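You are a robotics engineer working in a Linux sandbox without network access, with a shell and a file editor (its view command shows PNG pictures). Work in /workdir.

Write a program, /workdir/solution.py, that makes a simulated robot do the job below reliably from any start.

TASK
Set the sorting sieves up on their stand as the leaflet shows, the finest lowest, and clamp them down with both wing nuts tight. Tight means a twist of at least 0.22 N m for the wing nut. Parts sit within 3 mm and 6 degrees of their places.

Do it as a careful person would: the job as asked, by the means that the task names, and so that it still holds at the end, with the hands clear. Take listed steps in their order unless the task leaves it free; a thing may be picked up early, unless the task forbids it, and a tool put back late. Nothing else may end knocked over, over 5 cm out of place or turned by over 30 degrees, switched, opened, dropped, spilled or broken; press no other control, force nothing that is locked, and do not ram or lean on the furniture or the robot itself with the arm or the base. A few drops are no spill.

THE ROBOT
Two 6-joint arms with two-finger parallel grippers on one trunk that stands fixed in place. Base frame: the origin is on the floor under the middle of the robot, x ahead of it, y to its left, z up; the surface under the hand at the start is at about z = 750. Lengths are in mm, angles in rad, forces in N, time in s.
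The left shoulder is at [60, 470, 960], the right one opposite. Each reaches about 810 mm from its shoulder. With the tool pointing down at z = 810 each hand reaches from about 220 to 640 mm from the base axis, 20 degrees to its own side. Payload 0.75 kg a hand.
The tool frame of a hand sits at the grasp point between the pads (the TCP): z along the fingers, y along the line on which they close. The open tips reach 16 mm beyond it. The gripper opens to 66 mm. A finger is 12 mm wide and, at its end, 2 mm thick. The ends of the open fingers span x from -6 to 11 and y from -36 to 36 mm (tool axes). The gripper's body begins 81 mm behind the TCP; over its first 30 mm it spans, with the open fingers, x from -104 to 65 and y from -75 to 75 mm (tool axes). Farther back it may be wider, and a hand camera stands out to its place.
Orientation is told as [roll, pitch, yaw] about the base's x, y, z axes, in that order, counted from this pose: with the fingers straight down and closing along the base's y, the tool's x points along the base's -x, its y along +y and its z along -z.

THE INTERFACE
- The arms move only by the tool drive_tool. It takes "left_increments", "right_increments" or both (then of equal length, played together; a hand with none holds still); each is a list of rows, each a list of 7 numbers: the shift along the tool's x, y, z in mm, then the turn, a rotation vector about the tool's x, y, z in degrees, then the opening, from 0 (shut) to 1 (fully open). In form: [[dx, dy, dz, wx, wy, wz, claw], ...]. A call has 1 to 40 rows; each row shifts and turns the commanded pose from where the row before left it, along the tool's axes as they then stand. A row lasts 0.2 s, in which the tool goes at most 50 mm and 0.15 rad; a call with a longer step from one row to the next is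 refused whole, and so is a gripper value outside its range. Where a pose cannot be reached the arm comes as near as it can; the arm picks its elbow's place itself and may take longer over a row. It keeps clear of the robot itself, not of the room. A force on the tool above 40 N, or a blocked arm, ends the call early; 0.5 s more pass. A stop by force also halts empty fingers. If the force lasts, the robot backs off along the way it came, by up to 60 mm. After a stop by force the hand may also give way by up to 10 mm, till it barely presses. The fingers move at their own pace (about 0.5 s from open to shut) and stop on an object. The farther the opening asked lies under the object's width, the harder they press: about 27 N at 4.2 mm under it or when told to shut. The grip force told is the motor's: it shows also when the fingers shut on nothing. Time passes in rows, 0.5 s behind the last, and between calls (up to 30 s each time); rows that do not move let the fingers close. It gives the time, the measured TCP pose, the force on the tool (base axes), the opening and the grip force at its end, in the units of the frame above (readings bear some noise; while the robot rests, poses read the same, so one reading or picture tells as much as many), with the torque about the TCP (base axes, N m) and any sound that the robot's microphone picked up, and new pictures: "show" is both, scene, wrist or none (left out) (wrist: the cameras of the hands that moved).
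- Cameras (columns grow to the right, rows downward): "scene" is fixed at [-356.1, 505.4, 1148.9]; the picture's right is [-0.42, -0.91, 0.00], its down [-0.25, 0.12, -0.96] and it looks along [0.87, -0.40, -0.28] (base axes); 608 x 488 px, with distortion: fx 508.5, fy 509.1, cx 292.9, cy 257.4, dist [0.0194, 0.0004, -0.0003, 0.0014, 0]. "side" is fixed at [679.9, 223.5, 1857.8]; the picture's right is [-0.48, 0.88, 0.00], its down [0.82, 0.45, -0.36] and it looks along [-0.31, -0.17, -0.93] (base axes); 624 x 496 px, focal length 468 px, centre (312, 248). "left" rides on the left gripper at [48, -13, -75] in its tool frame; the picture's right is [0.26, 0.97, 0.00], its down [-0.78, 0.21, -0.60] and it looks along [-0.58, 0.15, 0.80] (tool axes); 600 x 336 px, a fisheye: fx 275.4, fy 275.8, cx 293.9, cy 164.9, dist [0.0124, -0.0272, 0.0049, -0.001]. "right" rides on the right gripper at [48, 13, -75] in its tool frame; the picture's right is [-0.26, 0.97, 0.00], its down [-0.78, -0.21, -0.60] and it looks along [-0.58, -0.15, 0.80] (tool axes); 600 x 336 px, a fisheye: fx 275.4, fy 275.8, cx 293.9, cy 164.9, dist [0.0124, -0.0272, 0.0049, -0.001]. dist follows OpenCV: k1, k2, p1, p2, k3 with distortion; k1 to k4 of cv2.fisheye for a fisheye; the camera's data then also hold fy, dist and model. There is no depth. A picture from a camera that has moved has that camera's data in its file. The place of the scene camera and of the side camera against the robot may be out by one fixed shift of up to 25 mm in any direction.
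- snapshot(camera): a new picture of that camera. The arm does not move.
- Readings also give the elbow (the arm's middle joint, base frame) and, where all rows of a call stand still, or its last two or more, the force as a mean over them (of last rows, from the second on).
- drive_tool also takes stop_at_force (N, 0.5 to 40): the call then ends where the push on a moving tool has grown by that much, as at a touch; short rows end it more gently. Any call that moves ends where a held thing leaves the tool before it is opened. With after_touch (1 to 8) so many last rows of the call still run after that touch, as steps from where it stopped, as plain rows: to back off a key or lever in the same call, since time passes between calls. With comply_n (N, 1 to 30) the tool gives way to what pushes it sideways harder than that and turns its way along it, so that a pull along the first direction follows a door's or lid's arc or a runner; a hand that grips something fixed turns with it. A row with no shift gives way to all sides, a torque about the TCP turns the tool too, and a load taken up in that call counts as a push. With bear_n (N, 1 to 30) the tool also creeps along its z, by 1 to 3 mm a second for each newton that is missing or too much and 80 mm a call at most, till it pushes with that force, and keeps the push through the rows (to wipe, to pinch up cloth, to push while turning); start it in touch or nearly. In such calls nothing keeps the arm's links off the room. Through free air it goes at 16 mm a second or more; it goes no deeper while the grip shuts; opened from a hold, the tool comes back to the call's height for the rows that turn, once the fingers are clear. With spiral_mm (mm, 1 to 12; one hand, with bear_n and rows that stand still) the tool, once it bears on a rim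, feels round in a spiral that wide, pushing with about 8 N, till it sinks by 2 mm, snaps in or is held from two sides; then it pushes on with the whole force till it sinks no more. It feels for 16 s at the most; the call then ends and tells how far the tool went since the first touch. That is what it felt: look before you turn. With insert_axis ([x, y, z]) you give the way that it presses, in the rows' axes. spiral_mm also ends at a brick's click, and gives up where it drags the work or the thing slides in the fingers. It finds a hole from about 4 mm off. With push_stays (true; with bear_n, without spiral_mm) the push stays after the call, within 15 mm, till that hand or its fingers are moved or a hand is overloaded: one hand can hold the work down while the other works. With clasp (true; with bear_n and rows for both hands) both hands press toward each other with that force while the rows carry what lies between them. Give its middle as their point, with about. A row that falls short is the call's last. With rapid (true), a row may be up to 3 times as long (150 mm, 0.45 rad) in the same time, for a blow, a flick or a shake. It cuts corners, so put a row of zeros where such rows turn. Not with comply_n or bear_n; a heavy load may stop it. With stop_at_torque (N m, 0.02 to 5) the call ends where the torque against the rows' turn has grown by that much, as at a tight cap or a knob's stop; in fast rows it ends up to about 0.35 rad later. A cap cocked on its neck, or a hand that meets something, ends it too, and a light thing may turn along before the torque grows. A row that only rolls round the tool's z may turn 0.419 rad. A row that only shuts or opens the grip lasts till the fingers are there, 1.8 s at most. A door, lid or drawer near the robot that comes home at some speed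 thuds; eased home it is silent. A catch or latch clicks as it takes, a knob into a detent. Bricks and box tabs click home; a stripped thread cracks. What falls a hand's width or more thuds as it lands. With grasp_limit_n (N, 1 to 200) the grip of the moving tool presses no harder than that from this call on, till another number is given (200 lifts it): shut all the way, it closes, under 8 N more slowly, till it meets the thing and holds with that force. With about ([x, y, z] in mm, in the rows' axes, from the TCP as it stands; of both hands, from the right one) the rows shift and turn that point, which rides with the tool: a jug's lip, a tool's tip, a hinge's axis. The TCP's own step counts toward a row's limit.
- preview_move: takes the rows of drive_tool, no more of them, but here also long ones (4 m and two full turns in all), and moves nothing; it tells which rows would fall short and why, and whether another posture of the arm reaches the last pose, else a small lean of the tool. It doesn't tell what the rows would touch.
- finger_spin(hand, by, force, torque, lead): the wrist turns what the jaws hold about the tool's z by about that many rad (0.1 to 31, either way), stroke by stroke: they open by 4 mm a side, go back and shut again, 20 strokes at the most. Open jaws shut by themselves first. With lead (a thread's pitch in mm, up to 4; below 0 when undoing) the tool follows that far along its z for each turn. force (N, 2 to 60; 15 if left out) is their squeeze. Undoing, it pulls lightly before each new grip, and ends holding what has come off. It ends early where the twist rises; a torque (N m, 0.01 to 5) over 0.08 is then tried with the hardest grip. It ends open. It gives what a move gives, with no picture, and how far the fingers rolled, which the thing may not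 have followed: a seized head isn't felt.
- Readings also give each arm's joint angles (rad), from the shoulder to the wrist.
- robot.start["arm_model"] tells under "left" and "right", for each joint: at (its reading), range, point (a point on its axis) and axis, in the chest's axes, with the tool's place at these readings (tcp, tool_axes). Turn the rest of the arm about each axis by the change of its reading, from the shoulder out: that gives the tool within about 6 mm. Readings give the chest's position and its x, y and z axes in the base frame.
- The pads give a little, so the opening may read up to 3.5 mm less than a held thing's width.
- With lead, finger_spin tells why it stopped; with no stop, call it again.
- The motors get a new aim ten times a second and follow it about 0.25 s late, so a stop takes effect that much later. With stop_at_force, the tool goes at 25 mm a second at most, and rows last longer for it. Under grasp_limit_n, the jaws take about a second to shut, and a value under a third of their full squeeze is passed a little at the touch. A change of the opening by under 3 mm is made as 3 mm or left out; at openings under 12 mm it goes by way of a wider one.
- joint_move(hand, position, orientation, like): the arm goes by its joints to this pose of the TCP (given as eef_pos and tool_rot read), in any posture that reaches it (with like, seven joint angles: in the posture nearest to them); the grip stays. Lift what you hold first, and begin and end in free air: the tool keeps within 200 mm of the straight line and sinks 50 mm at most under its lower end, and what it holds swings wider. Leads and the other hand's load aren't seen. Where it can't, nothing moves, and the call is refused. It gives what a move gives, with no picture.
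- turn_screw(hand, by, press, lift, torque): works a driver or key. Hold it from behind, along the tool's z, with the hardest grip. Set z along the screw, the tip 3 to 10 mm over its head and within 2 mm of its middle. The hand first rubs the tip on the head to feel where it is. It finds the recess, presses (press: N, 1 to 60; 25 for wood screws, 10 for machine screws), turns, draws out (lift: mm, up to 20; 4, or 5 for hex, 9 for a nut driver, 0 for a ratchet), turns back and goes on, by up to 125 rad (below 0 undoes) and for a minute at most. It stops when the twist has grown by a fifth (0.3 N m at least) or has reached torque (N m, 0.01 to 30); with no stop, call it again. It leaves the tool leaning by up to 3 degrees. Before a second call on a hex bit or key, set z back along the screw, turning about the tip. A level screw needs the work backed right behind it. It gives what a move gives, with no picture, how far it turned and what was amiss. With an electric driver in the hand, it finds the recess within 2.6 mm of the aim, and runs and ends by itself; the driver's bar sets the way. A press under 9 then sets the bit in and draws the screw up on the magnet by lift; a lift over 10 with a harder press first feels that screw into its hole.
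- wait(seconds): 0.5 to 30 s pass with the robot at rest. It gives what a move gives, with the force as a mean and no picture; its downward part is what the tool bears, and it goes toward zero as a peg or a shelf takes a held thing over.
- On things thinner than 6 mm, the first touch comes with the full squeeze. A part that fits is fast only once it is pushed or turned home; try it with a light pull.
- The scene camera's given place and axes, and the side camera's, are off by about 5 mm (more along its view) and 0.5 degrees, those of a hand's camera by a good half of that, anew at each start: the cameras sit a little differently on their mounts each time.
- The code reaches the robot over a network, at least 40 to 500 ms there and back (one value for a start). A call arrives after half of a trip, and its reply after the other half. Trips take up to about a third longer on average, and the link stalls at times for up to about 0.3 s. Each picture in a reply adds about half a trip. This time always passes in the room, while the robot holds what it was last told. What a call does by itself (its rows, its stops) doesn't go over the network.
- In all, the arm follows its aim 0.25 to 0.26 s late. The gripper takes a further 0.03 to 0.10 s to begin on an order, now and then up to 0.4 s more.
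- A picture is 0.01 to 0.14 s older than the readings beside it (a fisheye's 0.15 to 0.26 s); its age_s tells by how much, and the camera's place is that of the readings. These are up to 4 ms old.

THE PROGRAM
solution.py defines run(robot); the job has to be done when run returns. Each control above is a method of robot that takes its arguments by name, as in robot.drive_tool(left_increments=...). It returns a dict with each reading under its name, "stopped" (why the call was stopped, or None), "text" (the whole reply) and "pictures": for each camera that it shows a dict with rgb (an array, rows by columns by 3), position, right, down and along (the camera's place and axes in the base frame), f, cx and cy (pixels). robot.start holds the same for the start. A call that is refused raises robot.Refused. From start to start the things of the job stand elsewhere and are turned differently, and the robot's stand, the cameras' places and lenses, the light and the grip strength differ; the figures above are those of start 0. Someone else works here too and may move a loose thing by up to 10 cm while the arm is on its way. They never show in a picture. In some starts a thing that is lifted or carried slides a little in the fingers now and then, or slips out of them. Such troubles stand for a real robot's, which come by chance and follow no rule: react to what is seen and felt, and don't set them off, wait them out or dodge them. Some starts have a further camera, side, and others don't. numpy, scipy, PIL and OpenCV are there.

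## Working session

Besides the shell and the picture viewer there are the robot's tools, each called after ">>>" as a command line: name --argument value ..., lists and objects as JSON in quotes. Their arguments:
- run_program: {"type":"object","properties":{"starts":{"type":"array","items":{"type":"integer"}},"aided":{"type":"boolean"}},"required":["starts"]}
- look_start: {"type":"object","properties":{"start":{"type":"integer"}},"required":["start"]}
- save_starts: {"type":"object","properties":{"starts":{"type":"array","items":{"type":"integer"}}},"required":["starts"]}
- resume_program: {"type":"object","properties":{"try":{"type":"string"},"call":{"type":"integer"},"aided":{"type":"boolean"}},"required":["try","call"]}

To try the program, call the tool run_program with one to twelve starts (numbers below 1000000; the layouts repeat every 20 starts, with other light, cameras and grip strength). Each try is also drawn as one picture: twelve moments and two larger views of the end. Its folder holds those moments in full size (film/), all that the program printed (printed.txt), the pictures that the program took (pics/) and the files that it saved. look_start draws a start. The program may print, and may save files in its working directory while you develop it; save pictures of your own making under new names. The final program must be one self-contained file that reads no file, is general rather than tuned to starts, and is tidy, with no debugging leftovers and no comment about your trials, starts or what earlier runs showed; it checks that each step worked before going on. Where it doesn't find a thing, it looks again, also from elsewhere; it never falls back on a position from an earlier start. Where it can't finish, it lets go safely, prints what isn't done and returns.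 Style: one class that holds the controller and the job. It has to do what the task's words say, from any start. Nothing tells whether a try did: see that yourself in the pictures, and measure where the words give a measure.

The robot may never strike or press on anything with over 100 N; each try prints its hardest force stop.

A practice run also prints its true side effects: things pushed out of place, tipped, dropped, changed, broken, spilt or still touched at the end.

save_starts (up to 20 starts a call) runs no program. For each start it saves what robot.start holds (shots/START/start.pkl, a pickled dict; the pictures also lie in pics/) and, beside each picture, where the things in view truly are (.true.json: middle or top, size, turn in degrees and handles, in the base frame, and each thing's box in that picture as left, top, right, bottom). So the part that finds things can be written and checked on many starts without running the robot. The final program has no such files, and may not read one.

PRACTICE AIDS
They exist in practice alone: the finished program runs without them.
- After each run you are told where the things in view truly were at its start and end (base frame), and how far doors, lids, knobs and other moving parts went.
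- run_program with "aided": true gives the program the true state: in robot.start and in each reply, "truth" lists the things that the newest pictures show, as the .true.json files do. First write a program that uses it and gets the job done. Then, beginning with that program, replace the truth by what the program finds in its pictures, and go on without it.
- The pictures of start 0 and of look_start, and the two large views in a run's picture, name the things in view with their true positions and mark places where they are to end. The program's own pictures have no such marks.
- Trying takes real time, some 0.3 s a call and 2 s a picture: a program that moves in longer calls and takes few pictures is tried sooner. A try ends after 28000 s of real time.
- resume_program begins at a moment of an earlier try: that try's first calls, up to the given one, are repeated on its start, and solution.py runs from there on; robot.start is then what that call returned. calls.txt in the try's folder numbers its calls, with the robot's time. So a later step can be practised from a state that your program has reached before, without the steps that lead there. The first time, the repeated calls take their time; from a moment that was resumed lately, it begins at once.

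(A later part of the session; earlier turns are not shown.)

```bash
cd /workdir; cat src/i_job.py
```

```text
    # ------------------------------------------------------------ fetching a part

    def confirm(self, hand, part, doubt):
        """Look whether a part still rests where it was, and just where."""
        before = part.T
        fit = fit_pose(part, doubt_at_rest(part, doubt), [(self.look(hand), part)], self.things, 2)
        if fit.share < 0.4:
            part.T = before
            raise Setback(f'the {part.name} is no longer where it was')

    def check_grip(self, hand, part):
        arm = self.arms[hand]
        if arm.opening < 0.6 or abs(arm.opening - arm.width) > 5:
            raise Setback(f'the {hand} hand has no hold of the {part.name}')

    def pick(self, part, move):
        hand, arm, part.T = move.hand, self.arms[move.hand], move.start
        arm.claw, arm.width = 1.0, move.width
        self.travel(hand, backed_off(part.T @ move.grasp))
        self.confirm(hand, part, 3)
        arm.claw = OPENING[part.kind] / FULL_OPENING
        self.glide(hand, backed_off(part.T @ move.grasp, 9 if part.kind == 'nut' else 22), 15)
        self.confirm(hand, part, 1)
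        T = part.T @ move.grasp
        self.settle(hand, backed_off(T, 5), slack=(1.2, 1.5, 0.04), tries=2)
        for heights in ([2.5, 1, 0, 0], [0, 0], [-1, -1]):
            if self.steer(hand, pose(p=FINGERTIP), T @ pose(p=FINGERTIP), heights, learn=False) < 1.8:
                break
        self.fingers(hand, 0, grasp_limit_n=10 if part.kind == 'nut' and is_lying(part.T) else 200)
        self.check_grip(hand, part)
        arm.held, arm.grip, arm.taken_at = part, inverse(self.tool(hand)) @ part.T, T
        arm.grip[1, 3] = inverse(move.grasp)[1, 3]
        self.glide(hand, shifted(T, 32 * Z), 15)
        self.check_grip(hand, part)

    def let_go(self, hand, opening):
        """Take the load off the arm, open the fingers and draw them back."""
        arm = self.arms[hand]
        self.follow(hand, [arm.q], learn=False)
        if arm.held:
            arm.held.T, arm.held = self.tool(hand) @ arm.grip, None
        self.fingers(hand, opening)
        self.draw_back(hand)

    def release(self, hand):
        self.let_go(hand, OPENING[self.arms[hand].held.kind])

    def draw_back(self, hand):
        ways = [backed_off(self.tool(hand), distance) for distance in (APPROACH, 30, 15)]
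        self.glide(hand, next((T for T in ways if joint_room(self.joints_for(hand, T)) > 0), ways[-1]))

    def clear_hands(self):
        """Put back what a hand still holds, and draw both hands away from the things."""
        for hand, arm in self.arms.items():
            if arm.held and arm.opening > 0.6:
                if norm((self.tool(hand) - arm.taken_at)[:2, 3]) > 15:
                    self.steer(hand, arm.grip, self.tool(hand) @ arm.grip, np.arange(2, arm.held.mouth + 10, 3))
                    self.travel(hand, shifted(arm.taken_at, 25 * Z))
                self.glide(hand, shifted(arm.taken_at, 1.5 * Z), 10)
                self.release(hand)
            arm.held = None
            if clearance(self.arm_extent(hand, arm.q), self.room_extent()) < 8:
                self.let_go(hand, max(arm.opening + 10, arm.claw * FULL_OPENING) if arm.opening > 0.6 else 0)

    def set_down(self, hand, T):
        """Put the held part on the board, with the tool turned as at T and over it."""
        arm = self.arms[hand]
        self.travel(hand, shifted(T, 25 * Z))
        self.measure(hand, [hand], 2.5)
        T = shifted(T, (BOARD_TOP - lowest(arm.held.pieces, T @ arm.grip)) * Z)
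        self.glide(hand, shifted(T, 6 * Z), 15)
        self.steer(hand, arm.grip, T @ arm.grip, [3, 1, -0.5, -1], learn=False)
        self.release(hand)

    # ------------------------------------------------------------ putting a part in its place

    def refit(self, part, doubt, views):
        """Fit a part that may be tilted to the views, and then the views and the part together."""
        prior, doubt = part.T, doubt_in_hand(part, doubt)
        fit = fit_pose(part, doubt, [(view, part) for view in views], self.things, 3)
        refine_poses([part] + views, [prior] + [view.T for view in views], block_diag(doubt, *[spread(1, 0.004)] * len(views)),
                     list(itertools.product(views, [self.board, self.stand, part])), self.things)
        return fit

    def measure(self, hand, watchers, doubt):
        """See with these hands' cameras how the held part sits in the fingers."""
        arm = self.arms[hand]
        part = arm.held
        self.check_grip(hand, part)
        part.T = prior = self.tool(hand) @ arm.grip
        views = [self.look(one) for one in watchers]
        for wider in (doubt, 8):
            part.T = prior
            fit = self.refit(part, wider, views)
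            if fit.share > 0.5:
                break
        if fit.share < 0.3:
            raise Setback(f'the {part.name} is not to be seen in the hand')
        arm.grip = inverse(self.tool(hand)) @ part.T

    def steer(self, hand, grip, T, heights, learn=True):
        """Bring a frame of the hand to these heights over T; gives the height that it got to.

        The waist and the elbow, which stick and slip, stay still."""
        arm, nimble = self.arms[hand], [1, 3, 4, 5]
        here = self.tool(hand) @ grip
        keyed = arm.held and arm.held.kind == 'yoke'
        scale = 1 / np.array([0.3, 0.3, 0.3, 0.03, 0.03, 0.005 if keyed else 0.1])
        J = jacobian(hand, arm.q, here[:3, 3])[:, nimble] * scale[:, None]
        path = np.tile(arm.q, (len(heights), 1))
        for q, height in zip(path, heights):
            q[nimble] += np.linalg.lstsq(J, gap(here, shifted(T, height * Z)) * scale, rcond=None)[0]
        self.follow(hand, list(path), learn=learn)
        return gap(T, self.tool(hand) @ grip)[2]

    def insert(self, hand, goal, post):
        """Lower the held part into its seat; where it lands on the rim, lift it and try again."""
        arm, mouth = self.arms[hand], self.arms[hand].held.mouth
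        entry = shifted(goal, self.stand.T[:3, :3] @ self.stack_offset) if arm.held.kind in ROUND else goal
        self.travel(hand, shifted(goal, (mouth + 12) * Z) @ inverse(arm.grip))
        if norm(gap(self.tool(OTHER[hand]), post)[:3]) > 20:
            self.travel(OTHER[hand], post)
        self.measure(hand, HANDS, 3.5)
        self.check_stand(self.arms[OTHER[hand]].view)
        self.glide(hand, shifted(entry, (mouth + 6) * Z) @ inverse(arm.grip))
        for attempt in range(14):
            if attempt % 2 == 0:
                self.measure(hand, HANDS, 1.2)
                if standing_proud(arm.held, arm.held.T) > 1.1:
                    self.glide(hand, shifted(entry, (mouth + 8) * Z) @ inverse(arm.grip))
            self.steer(hand, arm.grip, entry, mouth + np.array([6, 6, 4, 2.5, 2.5]))
            height = self.steer(hand, arm.grip, entry, mouth + np.arange(1.5, -4, -1), learn=False)
            if height < mouth - 2:
                height = self.steer(hand, arm.grip, goal, np.linspace(mouth - 4, -1.5, 3 + int(mouth / 4)), learn=False)
                self.measure(hand, HANDS, 1.5)
                if standing_proud(arm.held, goal) < arm.held.slack:
                    return self.release(hand)
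            self.steer(hand, arm.grip, entry, np.linspace(height + 2, mouth + 6, 3 + int(mouth / 4)))
        raise Setback(f'the {arm.held.name} does not go into its place')

    def seats(self, part):
        """The poses in which a part may go onto the stand, each with how little it is liked."""
        sides = [side for side in (-1, 1) if side not in self.nuts] if part.kind == 'nut' else [0]
        return [(T, 0.0) for side in sides for T in turned_about(
            self.stand.T @ pose(p=(0, side * ROD_OFFSET, part.height)), 2 if part.kind == 'yoke' else 24)]

    def accept(self, part, goal, watcher):
        """Check that a part has stayed in its seat, and count it to the stand from now on."""
        seat = inverse(self.stand.T) @ goal
        views = [self.look(watcher, drift=2), self.look(OTHER[watcher])]
        part.T = self.stand.T @ seat
        fit = self.refit(part, 2, views)
        local = inverse(self.stand.T) @ part.T
        offset = (local[:3, 3] - seat[:3, 3]) * [1, 1, 0]
        if fit.share < 0.4 or norm(offset) > 2.8 or standing_proud(part, self.stand.T @ seat) > 2.2:
            raise Setback(f'the {part.name} does not sit in its place')
        if part.kind == 'nut':
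            part.side, part.turned, part.pushed, part.drags = int(np.sign(seat[1, 3])), 0.0, 0.0, [0.1]
            self.nuts[part.side] = part
        else:
            self.stack_offset = offset
            seated = upright(seat[:3, 3] + offset, heading(local[:3, 0]))
            self.stand.pieces = self.stand.pieces + [moved(piece, seated) for piece in part.pieces]
            self.forget(part)

    def advance(self, part):
        """Take a part one move nearer to its seat; tells whether it is there."""
        move = None if is_lying(part.T) else self.best_move(part, self.seats(part))
        if not move:
            move = self.relay_move(part)
            self.pick(part, move)
            self.set_down(move.hand, move.goal @ move.grasp)
            if part.kind == 'nut' and belief(self.find_nut(part, carry(part.T, NUT_MIDDLE), [self.look(move.hand)])) < LIKELY:
                raise Setback('the wing nut has not stayed where it was put')
            return False
        watcher, T = OTHER[move.hand], move.goal @ move.grasp
        post = self.best_post(watcher, part, move.goal, [T, backed_off(T), move.start @ move.grasp])
        self.arms[watcher].claw = 1.0
        self.travel(watcher, post)
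        self.look(watcher)
        self.pick(part, move)
        self.insert(move.hand, move.goal, post)
        self.accept(part, move.goal, watcher)
        return True

    def install(self, part):
        if part.kind == 'nut':
            self.seek_nut(part)
        if not any(thing is part for thing in self.things):
            raise Setback(f'the {part.name} is not to be found')
        if not any(self.advance(part) for _ in range(5)):
            raise Setback(f'no way to bring the {part.name} to the stand')
```

```bash
cd /workdir; cat src/f_core.py src/g_move.py
```

```text
# ---------------------------------------------------------------- the controller

class Setback(Exception):
    """A step did not work out."""


class SieveJob:
    """Drives both arms, keeps track of the things and does the job."""

    def __init__(self, robot):
        self.robot = robot
        self.board = Record(name='board', kind='board', pieces=BOARD, T=upright(WORK_AREA))
        self.stand = Record(name='stand', kind='stand', pieces=STAND, T=upright(WORK_AREA + STAND_ON_BOARD))
        self.things, self.nuts, self.stack_offset = [self.board, self.stand], {}, np.zeros(3)
        self.loose, self.spots, self.surveys, self.stand_place = kit(), [], 0, None
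        self.arms = {hand: Record(
            claw=1.0, held=None, mount=MOUNT[hand], wood=USUAL_WOOD, last_seen=None,
            lag={way: -way * FRICTION_LAG for way in (1, -1)}, aim=None,
            errors=np.zeros(24), cov=np.diag(ARM_ERRORS ** 2)) for hand in HANDS}
        self.read(robot.start)

    # ------------------------------------------------------------ where the hands are

    def read(self, reply):
        self.reply = reply
        for hand, arm in self.arms.items():
            R = Rotation.from_euler('xyz', reply[hand + '_tool_rot']).as_matrix() @ hand_axes(0.0)
            arm.read = pose(R, reply[hand + '_eef_pos'])
            arm.q = joints_at(hand, arm.read)
            arm.opening = reply[hand + '_grip_width']
            arm.force = np.array(reply.get(hand + '_mean force', reply[hand + '_ft_force']))
            arm.moment = np.array(reply[hand + '_moment'])

    def camera(self, hand, q=None):
        """The true pose of a hand's camera at these joint readings."""
        arm = self.arms[hand]
        foot, joints, mount, rest = arm.errors.reshape(4, 6)
        shoulder = pose(p=SHOULDER[hand])
        T = nudged(shoulder, foot) @ inverse(shoulder) @ tool_pose(hand, (arm.q if q is None else q) + joints)
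        return nudged(T @ MOUNT[hand] @ nudged(pose(), mount), rest)

    def tool(self, hand, q=None):
        return self.camera(hand, q) @ inverse(self.arms[hand].mount)

    def solids(self, hand):
        return hand_solids(hand, self.tool(hand), self.arms[hand].opening)

    def joints_for(self, hand, T):
        """The joint readings at which the tool truly has the pose T."""
        arm = self.arms[hand]
        foot, joints, mount, rest = arm.errors.reshape(4, 6)
        shoulder = pose(p=SHOULDER[hand])
        flange = nudged(T @ arm.mount, -rest) @ inverse(MOUNT[hand] @ nudged(pose(), mount))
        return joints_at(hand, shoulder @ inverse(nudged(shoulder, foot)) @ flange) - joints

    # ------------------------------------------------------------ looking

    def picture(self, hand):
        arm, shot = self.arms[hand], self.robot.snapshot(camera=hand)['pictures'][hand]
        view = arm.view = new_view(shot, self.camera(hand), arm.wood)
        view.hand, view.q = hand, arm.q
        for parts, grown in ((self.solids(hand)[:2], 0.8), (self.solids(OTHER[hand]), 3.0)):
            view.hands += [(pieces, inverse(view.T) @ T, grown) for pieces, T in parts]
        return view

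    def find_fingers(self, hand, views):
        """Find how the camera sits on the hand from pictures that show the fingers wide open."""
        blend = Record(**vars(views[0]))
        blend.rgb, blend.T, blend.hands = np.mean([view.rgb for view in views], axis=0), MOUNT[hand], []
        fingers = [Record(pieces=pieces, T=T) for pieces, T in hand_solids(hand, pose(), FULL_OPENING)[:2]]
        pairs = [(blend, Record(pieces=one.pieces[:1], T=one.T)) for one in fingers]
        self.arms[hand].mount = fit_pose(blend, spread(3, 0.003), pairs, fingers, 4).T
        for view in views:
            view.hands[:2] = [(one.pieces, inverse(blend.T) @ one.T, 0.8) for one in fingers]

    def camera_doubt(self, view):
        """How a view's pose depends on its arm's errors, and its covariance."""
        hand, arm, T = view.hand, self.arms[view.hand], view.T
        if arm.last_seen is not None:
            kept = np.r_[np.ones(18), np.full(6, math.exp(-0.03 - norm(view.q - arm.last_seen) / 0.5))]
            arm.errors = arm.errors * kept
            arm.cov = arm.cov * np.outer(kept, kept) + np.diag((1 - kept ** 2) * ARM_ERRORS ** 2)
        arm.last_seen = view.q
        H = np.hstack([lever(T[:3, 3] - SHOULDER[hand]), jacobian(hand, view.q + arm.errors[6:12], T[:3, 3]),
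                       block_diag(T[:3, :3], T[:3, :3]), np.eye(6)])
        return H, H @ arm.cov @ H.T

    def calibrate(self, view, H, before, after):
        """Learn the arm's errors from where a picture was truly taken."""
        arm = self.arms[view.hand]
        gain = arm.cov @ H.T @ np.linalg.inv(before)
        for _ in range(3):
            arm.errors = arm.errors + gain @ gap(self.camera(view.hand, view.q), view.T)
        arm.cov = arm.cov - gain @ (before - after) @ gain.T

    def note_wood(self, view):
        grid = ground_grid(self.board.T, np.arange(-100, 101, 10), np.arange(-305, 306, 10), BOARD_TOP).reshape(-1, 3)
        seen = grid[in_sight(view, grid, self.things[1:])]
        if len(seen) > 60:
            view.wood = self.arms[view.hand].wood = np.median(sample(view, project(view, seen)[None])[0], axis=0)

    def place_stand(self, T):
        """Note the stand's pose, level on the board; the nuts on its rods go along."""
        T = upright(np.r_[T[:2, 3], BOARD_TOP], heading(T[:3, 0]))
        for thing in [*self.nuts.values(), self.stand]:
            thing.T = T @ inverse(self.stand.T) @ thing.T

    def track_stand(self, view, cov, drift):
        """Take the stand, which is loose on the board, to have moved if a view fits clearly better so."""
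        movers, pairs = [view, self.stand], [(view, self.board), (view, self.stand)]
        priors = [self.camera(view.hand, view.q), self.stand.T]
        doubt, view.T = spread((drift, drift, 0.01), (1e-5, 1e-5, drift / 70)), priors[0]
        fit_pose(self.stand, doubt, pairs[1:], self.things, 2)
        refine_poses(movers, priors, block_diag(cov, doubt), pairs, self.things)
        view.T = priors[0]
        fit, found, self.stand.T = fit_pose(view, cov, pairs, self.things), self.stand.T, priors[1]
        if fit.share > max(view.fit.share + 0.08, 0.55):
            view.fit = fit
            self.place_stand(found)
        view.T = view.fit.T

    def locate(self, view, drift=0.0):
        """Find where a picture was taken from the board and the stand, which may have drifted."""
        H, cov = self.camera_doubt(view)
        view.T = self.camera(view.hand, view.q)
        self.note_wood(view)
        searches = 4 if np.trace(cov[3:, 3:]) > 0.015 ** 2 else 1
        view.fit = fit_pose(view, cov, [(view, thing) for thing in self.things[:2]], self.things, searches)
        if drift and view.fit.share < 0.75:
            self.track_stand(view, cov, drift)
        if view.fit.share > 0.55 and view.fit.count > 25 * searches:
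            self.calibrate(view, H, cov, view.fit.cov)
        view.T = self.camera(view.hand, view.q)
        return view

    def look(self, hand, drift=0.0):
        return self.locate(self.picture(hand), drift)

    # ------------------------------------------------------------ moving

    def take_over(self, hand):
        """Make the commanded pose known, at the start or after a stop, by setting it where the arm is."""
        arm = self.arms[hand]
        arm.aim = tool_pose(hand, arm.q - sag(hand, arm.q) - (arm.lag[1] + arm.lag[-1]) / 2)
        angles = Rotation.from_matrix(arm.aim[:3, :3] @ hand_axes(0.0)).as_euler('xyz')
        try:
            self.read(self.robot.joint_move(hand=hand, position=arm.aim[:3, 3].tolist(), orientation=angles.tolist()))
        except self.robot.Refused:
            arm.aim = arm.read

    def play(self, hand, aims, harmless=(), **options):
        """Send the commanded pose through these poses; gives the harmless cause of an early stop, if any."""
        arm, rows = self.arms[hand], []
        for aim in aims:
            for step in row_steps(arm.aim, aim):
                move = inverse(arm.aim) @ step
                shift, degrees = move[:3, 3].round(1), (turn_vector(move[:3, :3]) / DEG).round(2)
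                arm.aim = arm.aim @ pose(turn(degrees * DEG), shift)  # the robot rounds its rows like this
                rows.append(np.r_[shift, degrees, arm.claw].tolist())
        for first in range(0, len(rows), 40):
            try:
                self.read(self.robot.drive_tool(**{hand + '_increments': rows[first:first + 40]}, **options))
                stopped = self.reply['stopped']
            except self.robot.Refused as refusal:
                stopped = str(refusal)
            if stopped:
                for one in HANDS:
                    self.take_over(one)
                if not any(cause in stopped for cause in harmless):
                    raise Setback(f'the {hand} arm was stopped: {stopped}')
                return stopped
        return None

    def follow(self, hand, path, learn=True, **options):
        """Go through these joint readings, each joint's aim leading by what its friction holds back."""
        arm, aims, way = self.arms[hand], [], np.zeros(6)
        if min(map(joint_room, path)) < min(joint_room(arm.q), 0) - 0.04:
            raise Setback(f'the {hand} arm does not reach that far')
        for before, q in zip([arm.q] + path, path):
            way = np.where(np.abs(q - before) > 1e-5, np.sign(q - before), way)
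            lag = (arm.lag[1] * (1 + way) + arm.lag[-1] * (1 - way)) / 2
            aims.append(tool_pose(hand, q - sag(hand, q) - lag))
        if len(aims) == 1 and norm(gap(arm.aim, aims[0])[:3]) < LEAST_STEP:
            aims.insert(0, shifted(aims[0], 2 * LEAST_STEP * Z))
        stopped = self.play(hand, aims, **options)
        if learn and not stopped:
            miss = np.clip(arm.q - path[-1], -0.02, 0.02)
            for sign in (1, -1):
                rate = np.r_[0.4 * (way == sign)[:3] + 0.1 * (way == -sign)[:3], [0.2] * 3]
                usual = -sign * FRICTION_LAG
                arm.lag[sign] = np.clip(arm.lag[sign] + rate * miss, usual - 0.012, usual + 0.012)
        return stopped

    def glide(self, hand, T, pace=30.0, **options):
        """Go straight to a tool pose, easing in and out; pace is in mm a row."""
        start = self.tool(hand)
        twist = gap(start, T)
        length = max(norm(twist[:3]), 280 * norm(twist[3:]))
        path = [self.joints_for(hand, nudged(start, twist * share)) for share in eased(length, pace)]
        return self.follow(hand, path, **options)

    def settle(self, hand, T, point=FINGERTIP, slack=(0.6, 1.2, 0.02), tries=5):
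        """Bring a point of the hand to where the pose T puts it, moving as few joints as will do.

        slack is what may remain of the error sideways, in height and in turn."""
        arm = self.arms[hand]
        scale = 1 / np.repeat(slack, (2, 1, 3))
        for attempt in range(tries + 1):
            here = self.tool(hand) @ pose(p=point)
            error = gap(here, T @ pose(p=point)) * scale
            if max(norm(error[:2]), abs(error[2]), norm(error[3:])) < 1:
                return True
            if attempt < tries:
                self.follow(hand, [arm.q + fewest_joints(jacobian(hand, arm.q, here[:3, 3]) * scale[:, None], error)])
        return False

    def fingers(self, hand, opening, **options):
        arm = self.arms[hand]
        arm.claw = float(np.clip(opening / FULL_OPENING, 0, 1))
        self.play(hand, [arm.aim], **options)


    # ------------------------------------------------------------ finding ways

    def arm_extent(self, hand, q, opening=None):
        """The room that an arm takes: fingers, palm and links; without an opening, also all between the fingers."""
        arm, T = self.arms[hand], self.tool(hand, q)
        *fingers, palm = hand_solids(hand, T, max(arm.opening, arm.claw * FULL_OPENING) if opening is None else opening)
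        fingers, joints = extent(fingers), chain(hand, q + arm.errors[6:12])[1]
        if opening is None:
            fingers = np.vstack([joined(*np.split(fingers, 2))] + ([extent([(arm.held.pieces, T @ arm.grip)])] if arm.held else []))
        return np.vstack([fingers, extent([palm], 5), span(joints[1:3], 45), span(joints[2:4], 42)])

    def room_extent(self, without=()):
        """The room that the things take; the table and the board come first."""
        things = [(thing.pieces, thing.T) for thing in self.things[1:] if not any(thing is one for one in without)]
        return extent([(GROUND + SURROUNDINGS, self.board.T), (PLATFORM, pose())] + things)

    def effort(self, hand, T, opening, room):
        """How awkward it is to come to the tool pose T and work there."""
        if not within_reach(hand, T):
            return math.inf
        total = 0.0 if joint_room(self.joints_for(hand, shifted(T, 35 * Z))) > 0 else math.inf
        for there in (T, backed_off(T)):
            q = self.joints_for(hand, there)
            total += strain(q) / 2
            if total == math.inf:
                break
            arm = self.arm_extent(hand, q, opening)
            free = min(clearance(arm, room[2:]), clearance(arm[6:], room[:2]))
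            total += math.exp(-free / 6) if free > 0.5 and clearance(arm[:6], room[1:2]) > 0 else math.inf
        return total

    def route(self, hand, goal, room):
        """A clear way to a posture, as one posture for each row, or None."""
        def free(q):
            return clearance(self.arm_extent(hand, q), room)

        def is_clear(a, b):
            key = a.tobytes() + b.tobytes()
            if key not in checked:
                steps = np.random.default_rng(0).permutation(np.linspace(a, b, 2 + int(stride(a, b) / 22)))
                checked[key] = all(free(q) > min(14, *(0.7 * there - 1 + 0.07 * stride(q, end) for end, there in ends))
                                   for q in steps)
            return checked[key]

        start, checked = self.arms[hand].q, {}
        ends = [(start, min(free(start), 1.5 * free(start))), (goal, max(free(goal), 0))]
        ways = [[start, a, b, goal] for a, b in itertools.product(stopovers(hand, start), stopovers(hand, goal))]
        ways.sort(key=lambda way: sum(map(stride, way, way[1:])))
        return next((paced(way, free) for way in ways if all(is_clear(way[k], way[k + 1]) for k in (2, 0, 1))), None)

    def travel(self, hand, T):
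        """Go to a tool pose round all obstacles; the other arm makes way if it has to."""
        goal, other, held = self.joints_for(hand, T), OTHER[hand], [self.arms[hand].held]
        for last in (False, True):
            beside = self.arm_extent(other, self.arms[other].q) + np.float32([[-8], [8]])
            way = self.route(hand, goal, np.vstack([self.room_extent(held), beside]))
            if way:
                self.follow(hand, way)
                return
            if last or T is REST[hand]:
                raise Setback(f'no clear way for the {hand} arm')
            self.travel(other, REST[other])

    def best_move(self, part, goals):
        """The easiest way for one hand to take a part to one of the (pose, dislike) goals, or None."""
        room, best = self.room_extent([part]), Record(effort=math.inf)
        starts = [(T, 0.0) for T in alike(part)]
        for hand, (grasp, total, width) in itertools.product(HANDS, sorted(grasps(part), key=lambda one: one[1])):
            chosen = []
            for poses in (starts, goals):
                if total < best.effort:
                    efforts = [dislike + self.effort(hand, T @ grasp, OPENING[part.kind], room)
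                               if total + dislike < best.effort else math.inf for T, dislike in poses]
                    total += min(efforts)
                    chosen.append(poses[int(np.argmin(efforts))][0])
            if total < best.effort:
                best = Record(effort=total, hand=hand, grasp=grasp, width=width, start=chosen[0], goal=chosen[1])
        return best if best.effort < math.inf else None

    def free_spots(self, part, near):
        """Free spots on the board, well apart, the near and roomy ones first."""
        radius = max(norm(corner[:2]) for piece in part.pieces for corner in piece.corners)
        room, rated, found = self.room_extent([part])[2:], [], []
        grid = ground_grid(self.board.T, *(np.arange(radius + 5 - half, half - radius - 5, 10) for half in BOARD_HALF),
                           BOARD_TOP + 5)
        for spot in grid.reshape(-1, 3):
            free = min(clearance(span(spot[None], radius), room), self.board_margin(spot) - radius + 10)
            if free > 8:
                rated.append((norm((spot - near)[:2]) + 5 * max(0, 42 - free), spot))
        for _, spot in sorted(rated, key=lambda one: one[0]):
            if all(norm(spot - other) > 55 for other in found):
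                found.append(spot)
        return found

    def relay_goals(self, part):
        """Sets of poses on the board from which a part is easier to take on to the stand."""
        if not is_lying(part.T) or part.kind in ROUND:
            for spot in self.free_spots(part, BETWEEN_HANDS)[:6]:
                poses = parking_poses(part, spot, np.eye(3))
                onward = [self.best_move(Record(**{**vars(part), 'T': T}), self.seats(part))
                          for T in poses[:1 if part.kind in ROUND else len(poses) // 2]]
                yield [(T, move.effort) for T, move in zip(poses, itertools.cycle(onward)) if move]
            return
        spots = self.free_spots(part, 0.7 * part.T[:3, 3] + 0.3 * BETWEEN_HANDS)[:3]
        tilts = np.outer((-120, -60, 60, 120), Y) if part.kind == 'yoke' else np.outer(range(-32, 33, 8), X)
        for spot in spots:
            yield [(T, 2 * math.sin(2 * norm(tilt)) ** 2) for tilt in tilts * DEG for T in parking_poses(part, spot, turn(tilt))]
        for spot in spots:
            yield [(T, 4 + 3 * T[0, 2]) for T in parking_poses(part, spot, part.T[:3, :3])]

    def relay_move(self, part):
        """An easy move of a part to another spot of the board."""
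        moves = []
        for goals in filter(None, self.relay_goals(part)):
            moves += filter(None, [self.best_move(part, goals)])
            if moves and moves[-1].effort < 4.5:
                break
        if not moves:
            raise Setback(f'no way to take the {part.name}')
        return min(moves, key=lambda move: move.effort)

    def best_post(self, hand, part, goal, worker_poses):
        """The tool pose from which a hand best watches the other one bring a part to the goal."""
        arm, worker = self.arms[hand], OTHER[hand]
        room = np.vstack([self.room_extent([part]), extent([(part.pieces, shifted(goal, up * Z)) for up in (0, 30)], 18)]
                         + [self.arm_extent(worker, self.joints_for(worker, T), OPENING[part.kind])
                            + np.float32([[-20], [20]]) for T in worker_poses])
        placed = Record(pieces=part.pieces, T=shifted(goal, 8 * Z))
        target = carry(placed.T, 5 * Z)
        worker_eye = unit(carry(worker_poses[0], MOUNT[worker][:3, 3]) - target)
        blocking = [Record(pieces=pieces, T=T) for pieces, T in hand_solids(worker, shifted(worker_poses[0], 8 * Z), 20)]
        blocking += [thing for thing in self.things if thing is not part]
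        marks = np.vstack([carry(placed.T, piece.edges[::4, 0]) for piece in part.pieces])
        plate = carry(self.stand.T, STAND[0].edges[::6, 0] + 12 * Z)
        options = []
        for toward, lean, roll, distance in itertools.product(
                np.arange(-10, 131, 20) * -SIDE[hand] * DEG, np.arange(15, 91, 15) * DEG,
                np.arange(-135, 181, 45) * DEG, (160, 200, 250, 310)):
            R = hand_axes(toward + roll, lean, toward)
            sight = R @ unit(np.array([-0.42, 0.1 * SIDE[hand], 0.9]))
            T = pose(R, target - distance * sight - R @ arm.mount[:3, 3])
            if 0.12 < -sight[2] < 0.8 and within_reach(hand, T):
                q = self.joints_for(hand, T)
                options.append((strain(q) + distance / 150 + 3 * (sight[2] + 0.4) ** 2 + (sight @ worker_eye) ** 4
                                + stride(q, arm.q) / 2000, q, T))
        best, view = (math.inf, None), Record(**vars(arm.view))
        view.hands = view.hands[:2]
        for cost, q, T in sorted(options, key=lambda option: option[0]):
            if cost >= best[0]:
                break
            if clearance(self.arm_extent(hand, q, FULL_OPENING), room) > 12:
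                view.T = self.camera(hand, q)
                cost += 2 * (1 - in_sight(view, marks, blocking).mean()) + 1 - in_sight(view, plate, blocking).mean()
                best = min(best, (cost, T), key=lambda option: option[0])
        if best[1] is None:
            raise Setback(f'no place to watch from for the {hand} hand')
        return best[1]
```

```bash
cd /workdir; cat src/c_models.py src/m_run.py src/h_find.py
```

```text
# ---------------------------------------------------------------- the kit and the hands

TABLE_TOP, TABLE_EDGE, BOARD_TOP = 750.0, 215.0, 759.0
BOARD_HALF = np.array([114.8, 320.0])
STAND_ON_BOARD = np.array([50.0, 0.0, 0.0])
PLATE_HEIGHT, ROD_OFFSET, ROD_HEIGHT, PITCH = 11.5, 58.0, 158.0, 1.0
SIEVE_RADIUS, SIEVE_HEIGHT, FOOT_RADIUS, FOOT_HEIGHT = 38.0, 34.3, 34.0, 6.3
LID_HEIGHT, KNOB_RADIUS, KNOB_TOP = 10.0, 8.0, 30.0
YOKE_HALF, YOKE_HEIGHT = np.array([15.9, 71.9]), 10.0
HUB_RADIUS, HUB_HEIGHT, WING_HALF = 7.2, 10.0, 1.5
NUT_MIDDLE, WING_TIP = np.array([0.0, 0.0, 9.25]), np.array([17.4, 0.0, 13.75])
NUT_ROCKS, NUT_TIPS = 19 * DEG, 34 * DEG  # a lying nut rests on its hub and one wing, or both
WING = [(6.5, 2.5), (11.5, 3.2), (17.3, 11.5), (17.4, 16.0), (15.0, 18.5), (11.5, 18.5), (6.5, 9.5)]

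BOARD = [box((-BOARD_HALF[0], BOARD_HALF[0]), (-BOARD_HALF[1], BOARD_HALF[1]), (-0.9, -0.7), 'wood', 8)]
STAND = [box((-49.9, 49.9), (-79.6, 79.6), (0, PLATE_HEIGHT), 'slate', 4),
         drum(39.6, PLATE_HEIGHT, 17.0, 'steel'), drum(36.0, PLATE_HEIGHT, 17.0, 'steel', hollow=True),
         *(drum(2.95, PLATE_HEIGHT, ROD_HEIGHT - 1.5, 'steel', side * ROD_OFFSET, 8) for side in (-1, 1))]
LID = [drum(SIEVE_RADIUS, FOOT_HEIGHT, LID_HEIGHT, 'white', count=72), drum(FOOT_RADIUS, 0, FOOT_HEIGHT + 1, 'grey'),
       drum(KNOB_RADIUS, LID_HEIGHT, KNOB_TOP, 'white', count=16)]
YOKE = [box((-YOKE_HALF[0], YOKE_HALF[0]), (-YOKE_HALF[1], YOKE_HALF[1]), (0, YOKE_HEIGHT), 'red', 3),
        drum(10.1, 0, YOKE_HEIGHT, 'steel', 0, 24, True),
        *(drum(3.7, 0, YOKE_HEIGHT, 'steel', side * ROD_OFFSET, 12, True) for side in (-1, 1))]
NUT = [drum(HUB_RADIUS, 0, HUB_HEIGHT, 'steel', count=32),
       *(hull([(side * r, y, z) for r, z in WING for y in (-WING_HALF, WING_HALF)], 'steel', 1.3)
         for side in (-1, 1))]


# Round the board: the table, the board's body, and the room to be left to the stock box, the leaflet,
# the heap of goods, its outlier and the bowl.
GROUND = [box((-900, 900), (-900, 900), (-60, TABLE_TOP - BOARD_TOP), pitch=999),
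          box(*np.outer(BOARD_HALF + 1, (-1, 1)), (-9, -3), pitch=999)]
SURROUNDINGS = [hull([(x - z / 7, y, z) for x, y in ((125, -288), (145, 90), (480, 90), (480, -310)) for z in (0, 131)], pitch=999),
                hull([(x, y, z) for x, y in ((-100, -436), (-50, -622), (370, -514), (318, -320)) for z in (0, 256)], pitch=999),
                hull([(x, y, z) for x, z in ((150, 0), (150, 6), (400, 110), (400, 0)) for y in (60, 600)], pitch=999),
                box((100, 150), (361, 383), (0, 8), pitch=999),
                hull([(205, 465, z) + (101 + z / 2) * compass(k / 3.2) for k in range(20) for z in (0, 28)], pitch=999)]
PLATFORM = [box((-300, 205), (-700, 700), (700, 835), pitch=999)]


def sieve(paint):
    return [drum(SIEVE_RADIUS, FOOT_HEIGHT, SIEVE_HEIGHT, paint, count=72), drum(FOOT_RADIUS, 0, FOOT_HEIGHT + 1, paint)]


def kit():
    """The parts in the order in which they go on, as the leaflet shows it.

    height is that of the seat over the stand's foot, mouth how far over the seat the part is first
    guided, and slack how far over the seat it may be let go."""
    rows = [('catch pan', 'sieve', sieve('grey'), 12.4, 4.6, 2.5), ('fine sieve', 'sieve', sieve('green'), 40.4, 6.3, 3.0),
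            ('medium sieve', 'sieve', sieve('yellow'), 68.4, 6.3, 3.0), ('coarse sieve', 'sieve', sieve('blue'), 96.4, 6.3, 3.0),
            ('sieve lid', 'lid', LID, 124.4, 6.3, 3.0), ('clamp yoke', 'yoke', YOKE, 134.5, 23.5, 8.0)]
    rows += [('wing nut', 'nut', NUT, 150.75, 7.25, 3.0)] * 2
    return [Record(T=None, **dict(zip(('name', 'kind', 'pieces', 'height', 'mouth', 'slack'), row))) for row in rows]


def finger(side):
    """One finger of the shut hand as three pieces, the tip first."""
    sections = [(16, -1, 8.84, 0, 2), (-37, -20, 19.2, 5.1, 25.1), (-44, -24, 25, 6, 28),
                (-55, -24, 26, 7, 28), (-61, -18, 19, 7, 29), (-82, -18, 21, 7, 29)]
    corners = [[(x, side * y, z) for x in (x0, x1) for y in (y0, y1)] for z, x0, x1, y0, y1 in sections]
    return [hull(np.vstack(corners[a:b]), 'black', pitch) for a, b, pitch in ((0, 2, 1.5), (1, 5, 9), (4, 6, 9))]


FINGERS = {side: finger(side) for side in (-1, 1)}
FINGERTIP = np.array([3.9, 0.0, 16.0])
PALM = {hand: [hull([(x, y, z) for z in (-108, -81) for side in (-1, 1)
                     for x, y in ((-33, side * 25), (37, side * 25), (-20, side * 75), (24, side * 75))], pitch=10),
               box((30, 66), (-13 * SIDE[hand] - 14, -13 * SIDE[hand] + 14), (-100, -70), pitch=10),
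               box((-106, -52), (-24, 24), (-152, -104), pitch=10),
               box((-60, 32), (-32, 32), (-225, -108), pitch=10)] for hand in HANDS}


def hand_solids(hand, T, opening):
    """The hand as (pieces, pose) pairs: both fingers, then the palm."""
    return [(FINGERS[side], T @ pose(p=side * opening / 2 * Y)) for side in (-1, 1)] + [(PALM[hand], T)]



    # ------------------------------------------------------------ the job

    def persist(self, step, *details):
        """Do a step; after a setback, look everything over and do it again."""
        for attempt in range(6):
            try:
                if attempt and step != self.first_survey:
                    self.clear_hands()
                    self.survey()
                return step(*details)
            except Setback as setback:
                print(f'Setback: {setback}.')
        raise Setback('the same step has failed six times')

    def assemble(self):
        self.persist(self.first_survey)
        while self.loose:
            if self.loose[0].kind == 'nut':
                self.persist(self.survey)
            self.persist(self.install, self.loose[0])
            self.loose.pop(0)

    def clamp(self):
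        """Run one nut down, tighten the other against it, then tighten and try both in turn."""
        first, second = self.nuts.values()
        self.persist(self.draw_stand_near)
        for nut, tight in ((second, False), (first, True), (second, True), (first, True)):
            self.persist(self.screw, nut, tight)

    def stand_back(self):
        self.clear_hands()
        for hand in HANDS:
            self.travel(hand, REST[hand])

    def work(self):
        undone = []
        try:
            self.assemble()
            self.clamp()
        except Setback:
            undone += [f'the {part.name} is not on the stand' for part in self.loose] + ['the clamp is not tight']
        for step, failure in ((self.put_stand_back, 'the stand is not back in its place'), (self.stand_back, 'the hands are not clear')):
            try:
                self.persist(step)
            except Setback:
                undone.append(failure)
        print(f'Not done: {", ".join(undone)}.' if undone else 'Done: the sieves are stacked and both wing nuts are tight.')


def run(robot):
    SieveJob(robot).work()

    # ------------------------------------------------------------ finding the things

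    def lay_out(self, views, height, step, rate):
        """A grid over the work area at a height, the sum of the views' ratings on it, and how many saw it."""
        grid = ground_grid(self.board.T, np.arange(-250, 251, step), np.arange(-510, 511, step), BOARD_TOP + height)
        values, weights = np.zeros((2, *grid.shape[:2]))
        for view in views:
            rgb, seen = overhead(view, grid, self.things[1:])
            values += seen * rate(Record(rgb=rgb, wood=view.wood, seen=seen, grid=grid, eye=view.T[:3, 3]))
            weights += seen
        return grid, values, weights

    def board_margin(self, points):
        """How far inside the board's edge these points lie."""
        return (BOARD_HALF - np.abs(carry(inverse(self.board.T), points)[..., :2])).min(-1)

    def grounds_near(self, spot):
        """The heights at which a thing seen near a spot may rest."""
        margin = self.board_margin(spot)
        return [BOARD_TOP] * int(margin > -15) + [TABLE_TOP] * int(margin < 3)

    def is_open(self, grid):
        """Which points of a grid lie on the open part of the table."""
        local = carry(inverse(self.board.T), grid)
        local[..., 2] = 1
        outside = [(local @ piece.planes[:, :3].T + piece.planes[:, 3]).max(-1) > 8 for piece in SURROUNDINGS]
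        return np.all(outside, axis=0) & (grid[..., 0] > TABLE_EDGE)

    def find_board(self, views):
        """Lay the board roughly where its shape is lighter and yellower than the table round it."""
        self.board.T = upright(WORK_AREA)
        grid, values, weights = self.lay_out(views, 0, 5, lambda laid: woodiness(laid.rgb, laid.seen))
        score = outline_score(values, weights, BOARD[0], 0.0, 5, 2)
        score -= 0.1 * (np.linalg.norm(grid - WORK_AREA, axis=-1) / 250) ** 4
        self.board.T = upright(grid[next(peaks(score, 1, 1))])

    def get_bearings(self, hand, views):
        """Calibrate an arm afresh from its views, beginning with each in turn; gives how well they fit."""
        arm, outcomes = self.arms[hand], []
        for first in range(len(views)):
            arm.errors, arm.cov, arm.last_seen = np.zeros(24), np.diag(ARM_ERRORS ** 2), None
            for view in views[first:] + views[:first]:
                self.locate(view)
            outcomes.append((np.mean([view.fit.share for view in views]), arm.errors, arm.cov, arm.last_seen))
            if min(view.fit.share for view in views) > 0.66:
                break
        _, arm.errors, arm.cov, arm.last_seen = max(outcomes, key=lambda outcome: outcome[0])
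        return np.median([self.locate(view).fit.share for view in views])

    def likely_poses(self, thing, views):
        """Level poses at which the views show a thing's paint in its shape."""
        piece = thing.pieces[0]
        grid, values, weights = self.lay_out(views, piece.corners[:, 2].max() - 3, 4,
                                             lambda laid: looks_like(piece.paint, laid.rgb, laid.wood))
        yaws = [0.0] if piece.radius else np.arange(-90, 90, 10) * DEG
        scores = np.array([outline_score(values, weights, piece, yaw, 4) for yaw in yaws]) * self.is_open(grid)
        for cell in peaks(scores.max(0), 4, 10):
            yield upright(grid[cell], heading(self.board.T[:3, 0]) + yaws[scores.argmax(0)[cell]])

    def ways_to_rest(self, thing, T):
        """The poses near this one in which a thing may rest: level, on edge, or tipped over the board's edge."""
        spot, R = T[:2, 3], turn(heading(T[:3, 0]) * Z)
        poses = [pose(R, np.r_[spot, ground]) for ground in self.grounds_near(T[:3, 3])]
        if thing.kind == 'yoke':
            poses += [resting(YOKE, R @ turn(90 * DEG * Y), spot + R[:2, 0] * aside, level[2, 3], YOKE_HEIGHT / 2 * Z)
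                      for level in poses for aside in (-10, 0, 10)]
        for axis, place, half in zip(self.board.T[:3, :2].T, carry(inverse(self.board.T), T[:3, 3]), BOARD_HALF):
            if -15 < abs(place) - half < 55:
                poses.append(pose(turn(0.2 * np.sign(place) * np.cross(Z, axis)) @ R, np.r_[spot, BOARD_TOP - 3]))
        return poses

    def forget(self, thing):
        self.things = [one for one in self.things if one is not thing]

    def find(self, thing, views, guesses=()):
        """Find a thing in the views, at one of the guessed poses or anywhere; tells whether it did."""
        self.forget(thing)
        groups, fits = [guesses] + [self.ways_to_rest(thing, T) for T in self.likely_poses(thing, views)], []
        pairs = [(view, thing) for view in views]
        for poses in groups:
            if not any(belief(fit) > SURE for fit in fits):
                for thing.T in poses:
                    fits.append(fit_pose(thing, doubt_at_rest(thing, 4), pairs, self.things + [thing], 2))
        best = max(fits, key=lambda fit: belief(fit) - norm(fit.T[:2, 2]) * (0.8 if self.board_margin(fit.T[:3, 3]) > 4 else 0.1))
        thing.T = best.T
        if belief(best) < SURE:
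            leaning = fit_pose(thing, doubt_in_hand(thing, 5), pairs, self.things + [thing], 3)
            best = leaning if belief(leaning) > belief(best) + 0.15 else best
            thing.T = best.T
        return belief(best) > LIKELY

    def nut_spots(self, views):
        """Spots at which something small lies that is none of the known things, the likeliest first."""
        def rate(laid):
            margin = self.board_margin(laid.eye + (laid.grid - laid.eye) * (1 + 5 / (laid.eye[2] - BOARD_TOP)))
            return sum(oddness(laid.rgb, laid.wood, laid.seen & zone) for zone in (margin > 3, margin < -3))

        grid, values, weights = self.lay_out(views, 4, 2, rate)
        score = (local_mean(values, weights + 0.5, 3.5) - 1.5 * local_mean(values, weights + 0.5, 12)) * self.is_open(grid)
        room = extent([(thing.pieces, thing.T) for thing in self.things[1:]])
        return [grid[cell] for cell in peaks(score, 12, 13) if clearance(span(grid[cell][None]), room) > 6]

    def find_nut(self, nut, spot, views):
        """Try each way a nut can rest near a spot, and once more round the best fit if that is poor."""
        fits = []
        while len(fits) < 2 and not any(belief(fit) > SURE for fit in fits):
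            eye = views[0].T[:3, 3]
            poses = [T for ground in self.grounds_near(spot)
                     for T in resting_nuts(spot + (eye - spot) * (ground + 7 - spot[2]) / (eye - spot)[2], ground)]
            fits.append(best_fit(nut, poses, views, self.things, 11, 12))
            spot, views = carry(fits[-1].T, NUT_MIDDLE), views[::-1]
        best = max(fits, key=belief)
        nut.T = best.T
        return best

    def close_ups(self, spot):
        """Two near views of a spot, from different sides."""
        room, options, views = self.room_extent(), [], []
        for hand, yaw, lean, swing in itertools.product(HANDS, np.arange(-90, 91, 30) * DEG, (0, 0.25, 0.5), (-0.7, 0, 0.7)):
            outward = heading(spot - SHOULDER[hand])
            R = hand_axes(outward + yaw, lean, outward + swing)
            T = pose(R, spot - R @ (-10, 0, 75))
            options.append((self.effort(hand, T, FULL_OPENING, room + np.float32([[-10], [10]])) + lean, hand, T))
        for _ in range(2):
            effort, hand, T = min(options, key=lambda option: option[0] + sum(
                3 * math.exp(-norm(carry(option[2], MOUNT[option[1]][:3, 3]) - view.T[:3, 3]) / 50) for view in views))
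            if effort < math.inf:
                self.arms[hand].claw = 1.0
                self.travel(hand, T)
                views.append(self.look(hand))
        return views

    def seek_nut(self, nut):
        """Look closely at the likely spots till one of them is surely a nut; else take the likeliest."""
        fits, others = [], [thing for thing in self.things if thing is not nut]
        for spot in self.spots[:5]:
            if not any(belief(fit) > SURE for fit, _ in fits):
                views = self.close_ups(spot)
                self.things = [thing for thing in others if not (thing.kind == 'spot' and thing.spot is spot)] + [nut]
                fits += [(self.find_nut(nut, spot, views), self.things)] if views else []
                self.things = others
        for fit, things in sorted(fits, key=lambda one: belief(one[0])):
            if belief(fit) > LIKELY:
                nut.T, self.things = fit.T, things

    def look_round(self):
        """Pictures of the whole board from both hands, each time from a little elsewhere."""
        views, swing = [], 14 * math.sin(2.2 * self.surveys)
        self.surveys += 1
        for x, y, z, yaw, lean, toward in SURVEY:
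            for hand, side in SIDE.items():
                self.arms[hand].claw = 1.0
                R = hand_axes(side * (yaw + swing) * DEG, lean * DEG, side * toward * DEG)
                self.travel(hand, self.board.T @ pose(R, (x, side * (y + abs(swing)), z + abs(swing))))
            views += [self.picture(hand) for hand in HANDS]
        return views

    def take_stock(self, views):
        """Find the stand, the loose parts, and the spots where nuts may lie."""
        self.things, before = [self.board], self.stand.T
        found = self.find(self.stand, views, [before])
        after, self.stand.T = self.stand.T, before
        self.things += [self.stand, *self.nuts.values()]
        if not found:
            raise Setback('the stand is not to be seen')
        if self.stand.pieces is STAND or norm(gap(before, after) * [1, 1, 0, 0, 0, 60]) > 2:
            self.place_stand(after)
        large = [part for part in self.loose if part.kind != 'nut']
        for part in sorted(large, key=lambda part: part.pieces[0].paint not in STRONG_PAINTS):
            if self.find(part, views, [] if part.T is None else [part.T, self.seats(part)[0][0]]):
                self.things.append(part)
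        self.spots = self.nut_spots(views)
        self.things += [Record(kind='spot', spot=spot, pieces=[drum(22, -5, 13)], T=pose(p=spot))
                        for spot in self.spots[:len(self.loose) - len(large)]]

    def track_board(self, views):
        """Fit the board and the stand, which both lie loose, anew; take them to have moved if they clearly did."""
        movers, doubts = self.things[:2], [spread((7, 7, 0.01), (1e-5, 1e-5, yaw)) for yaw in (0.02, 0.08)]
        priors = [one.T for one in movers + views]
        for thing, doubt in zip(movers, doubts):
            fit_pose(thing, doubt, [(view, thing) for view in views], self.things, 2)
        refine_poses(movers + views, priors, block_diag(*doubts, *[spread(1.5, 0.005)] * len(views)),
                     list(itertools.product(views, movers)), self.things)
        (board, stand), (self.board.T, self.stand.T) = [one.T for one in movers], priors[:2]
        if max(norm(gap(self.board.T, board) * [1, 1, 0, 0, 0, 300]), norm(gap(self.stand.T, stand) * [1, 1, 0, 0, 0, 60])) > 2:
            self.board.T = upright(board[:3, 3], heading(board[:3, 0]))
            self.place_stand(stand)

    def survey(self):
        views = self.look_round()
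        self.track_board(views)
        self.take_stock([self.locate(view) for view in views])

    def first_survey(self):
        """Find the board, calibrate both arms on it and find the parts."""
        for hand in HANDS:
            self.take_over(hand)
        for hand in HANDS:
            self.glide(hand, shifted(FIRST_LOOK[hand], 15 * self.surveys * X))
        self.things = [self.board]
        self.find_board([self.picture(hand) for hand in HANDS])
        self.stand.T = self.board.T @ pose(p=STAND_ON_BOARD)
        self.things.append(self.stand)
        views = self.look_round()
        for hand, own in zip(HANDS, (views[0::2], views[1::2])):
            self.find_fingers(hand, own)
            self.get_bearings(hand, own)
        shift = -np.mean([arm.errors[:3] for arm in self.arms.values()], axis=0) * [1, 1, 0]
        self.board.T, self.stand.T = shifted(self.board.T, shift), shifted(self.stand.T, shift)
        if min(self.get_bearings(hand, own) for hand, own in zip(HANDS, (views[0::2], views[1::2]))) < 0.6:
            raise Setback('the board is not to be made out')
        self.take_stock(views)
        self.stand_place = self.stand.T[:3, 3]
```

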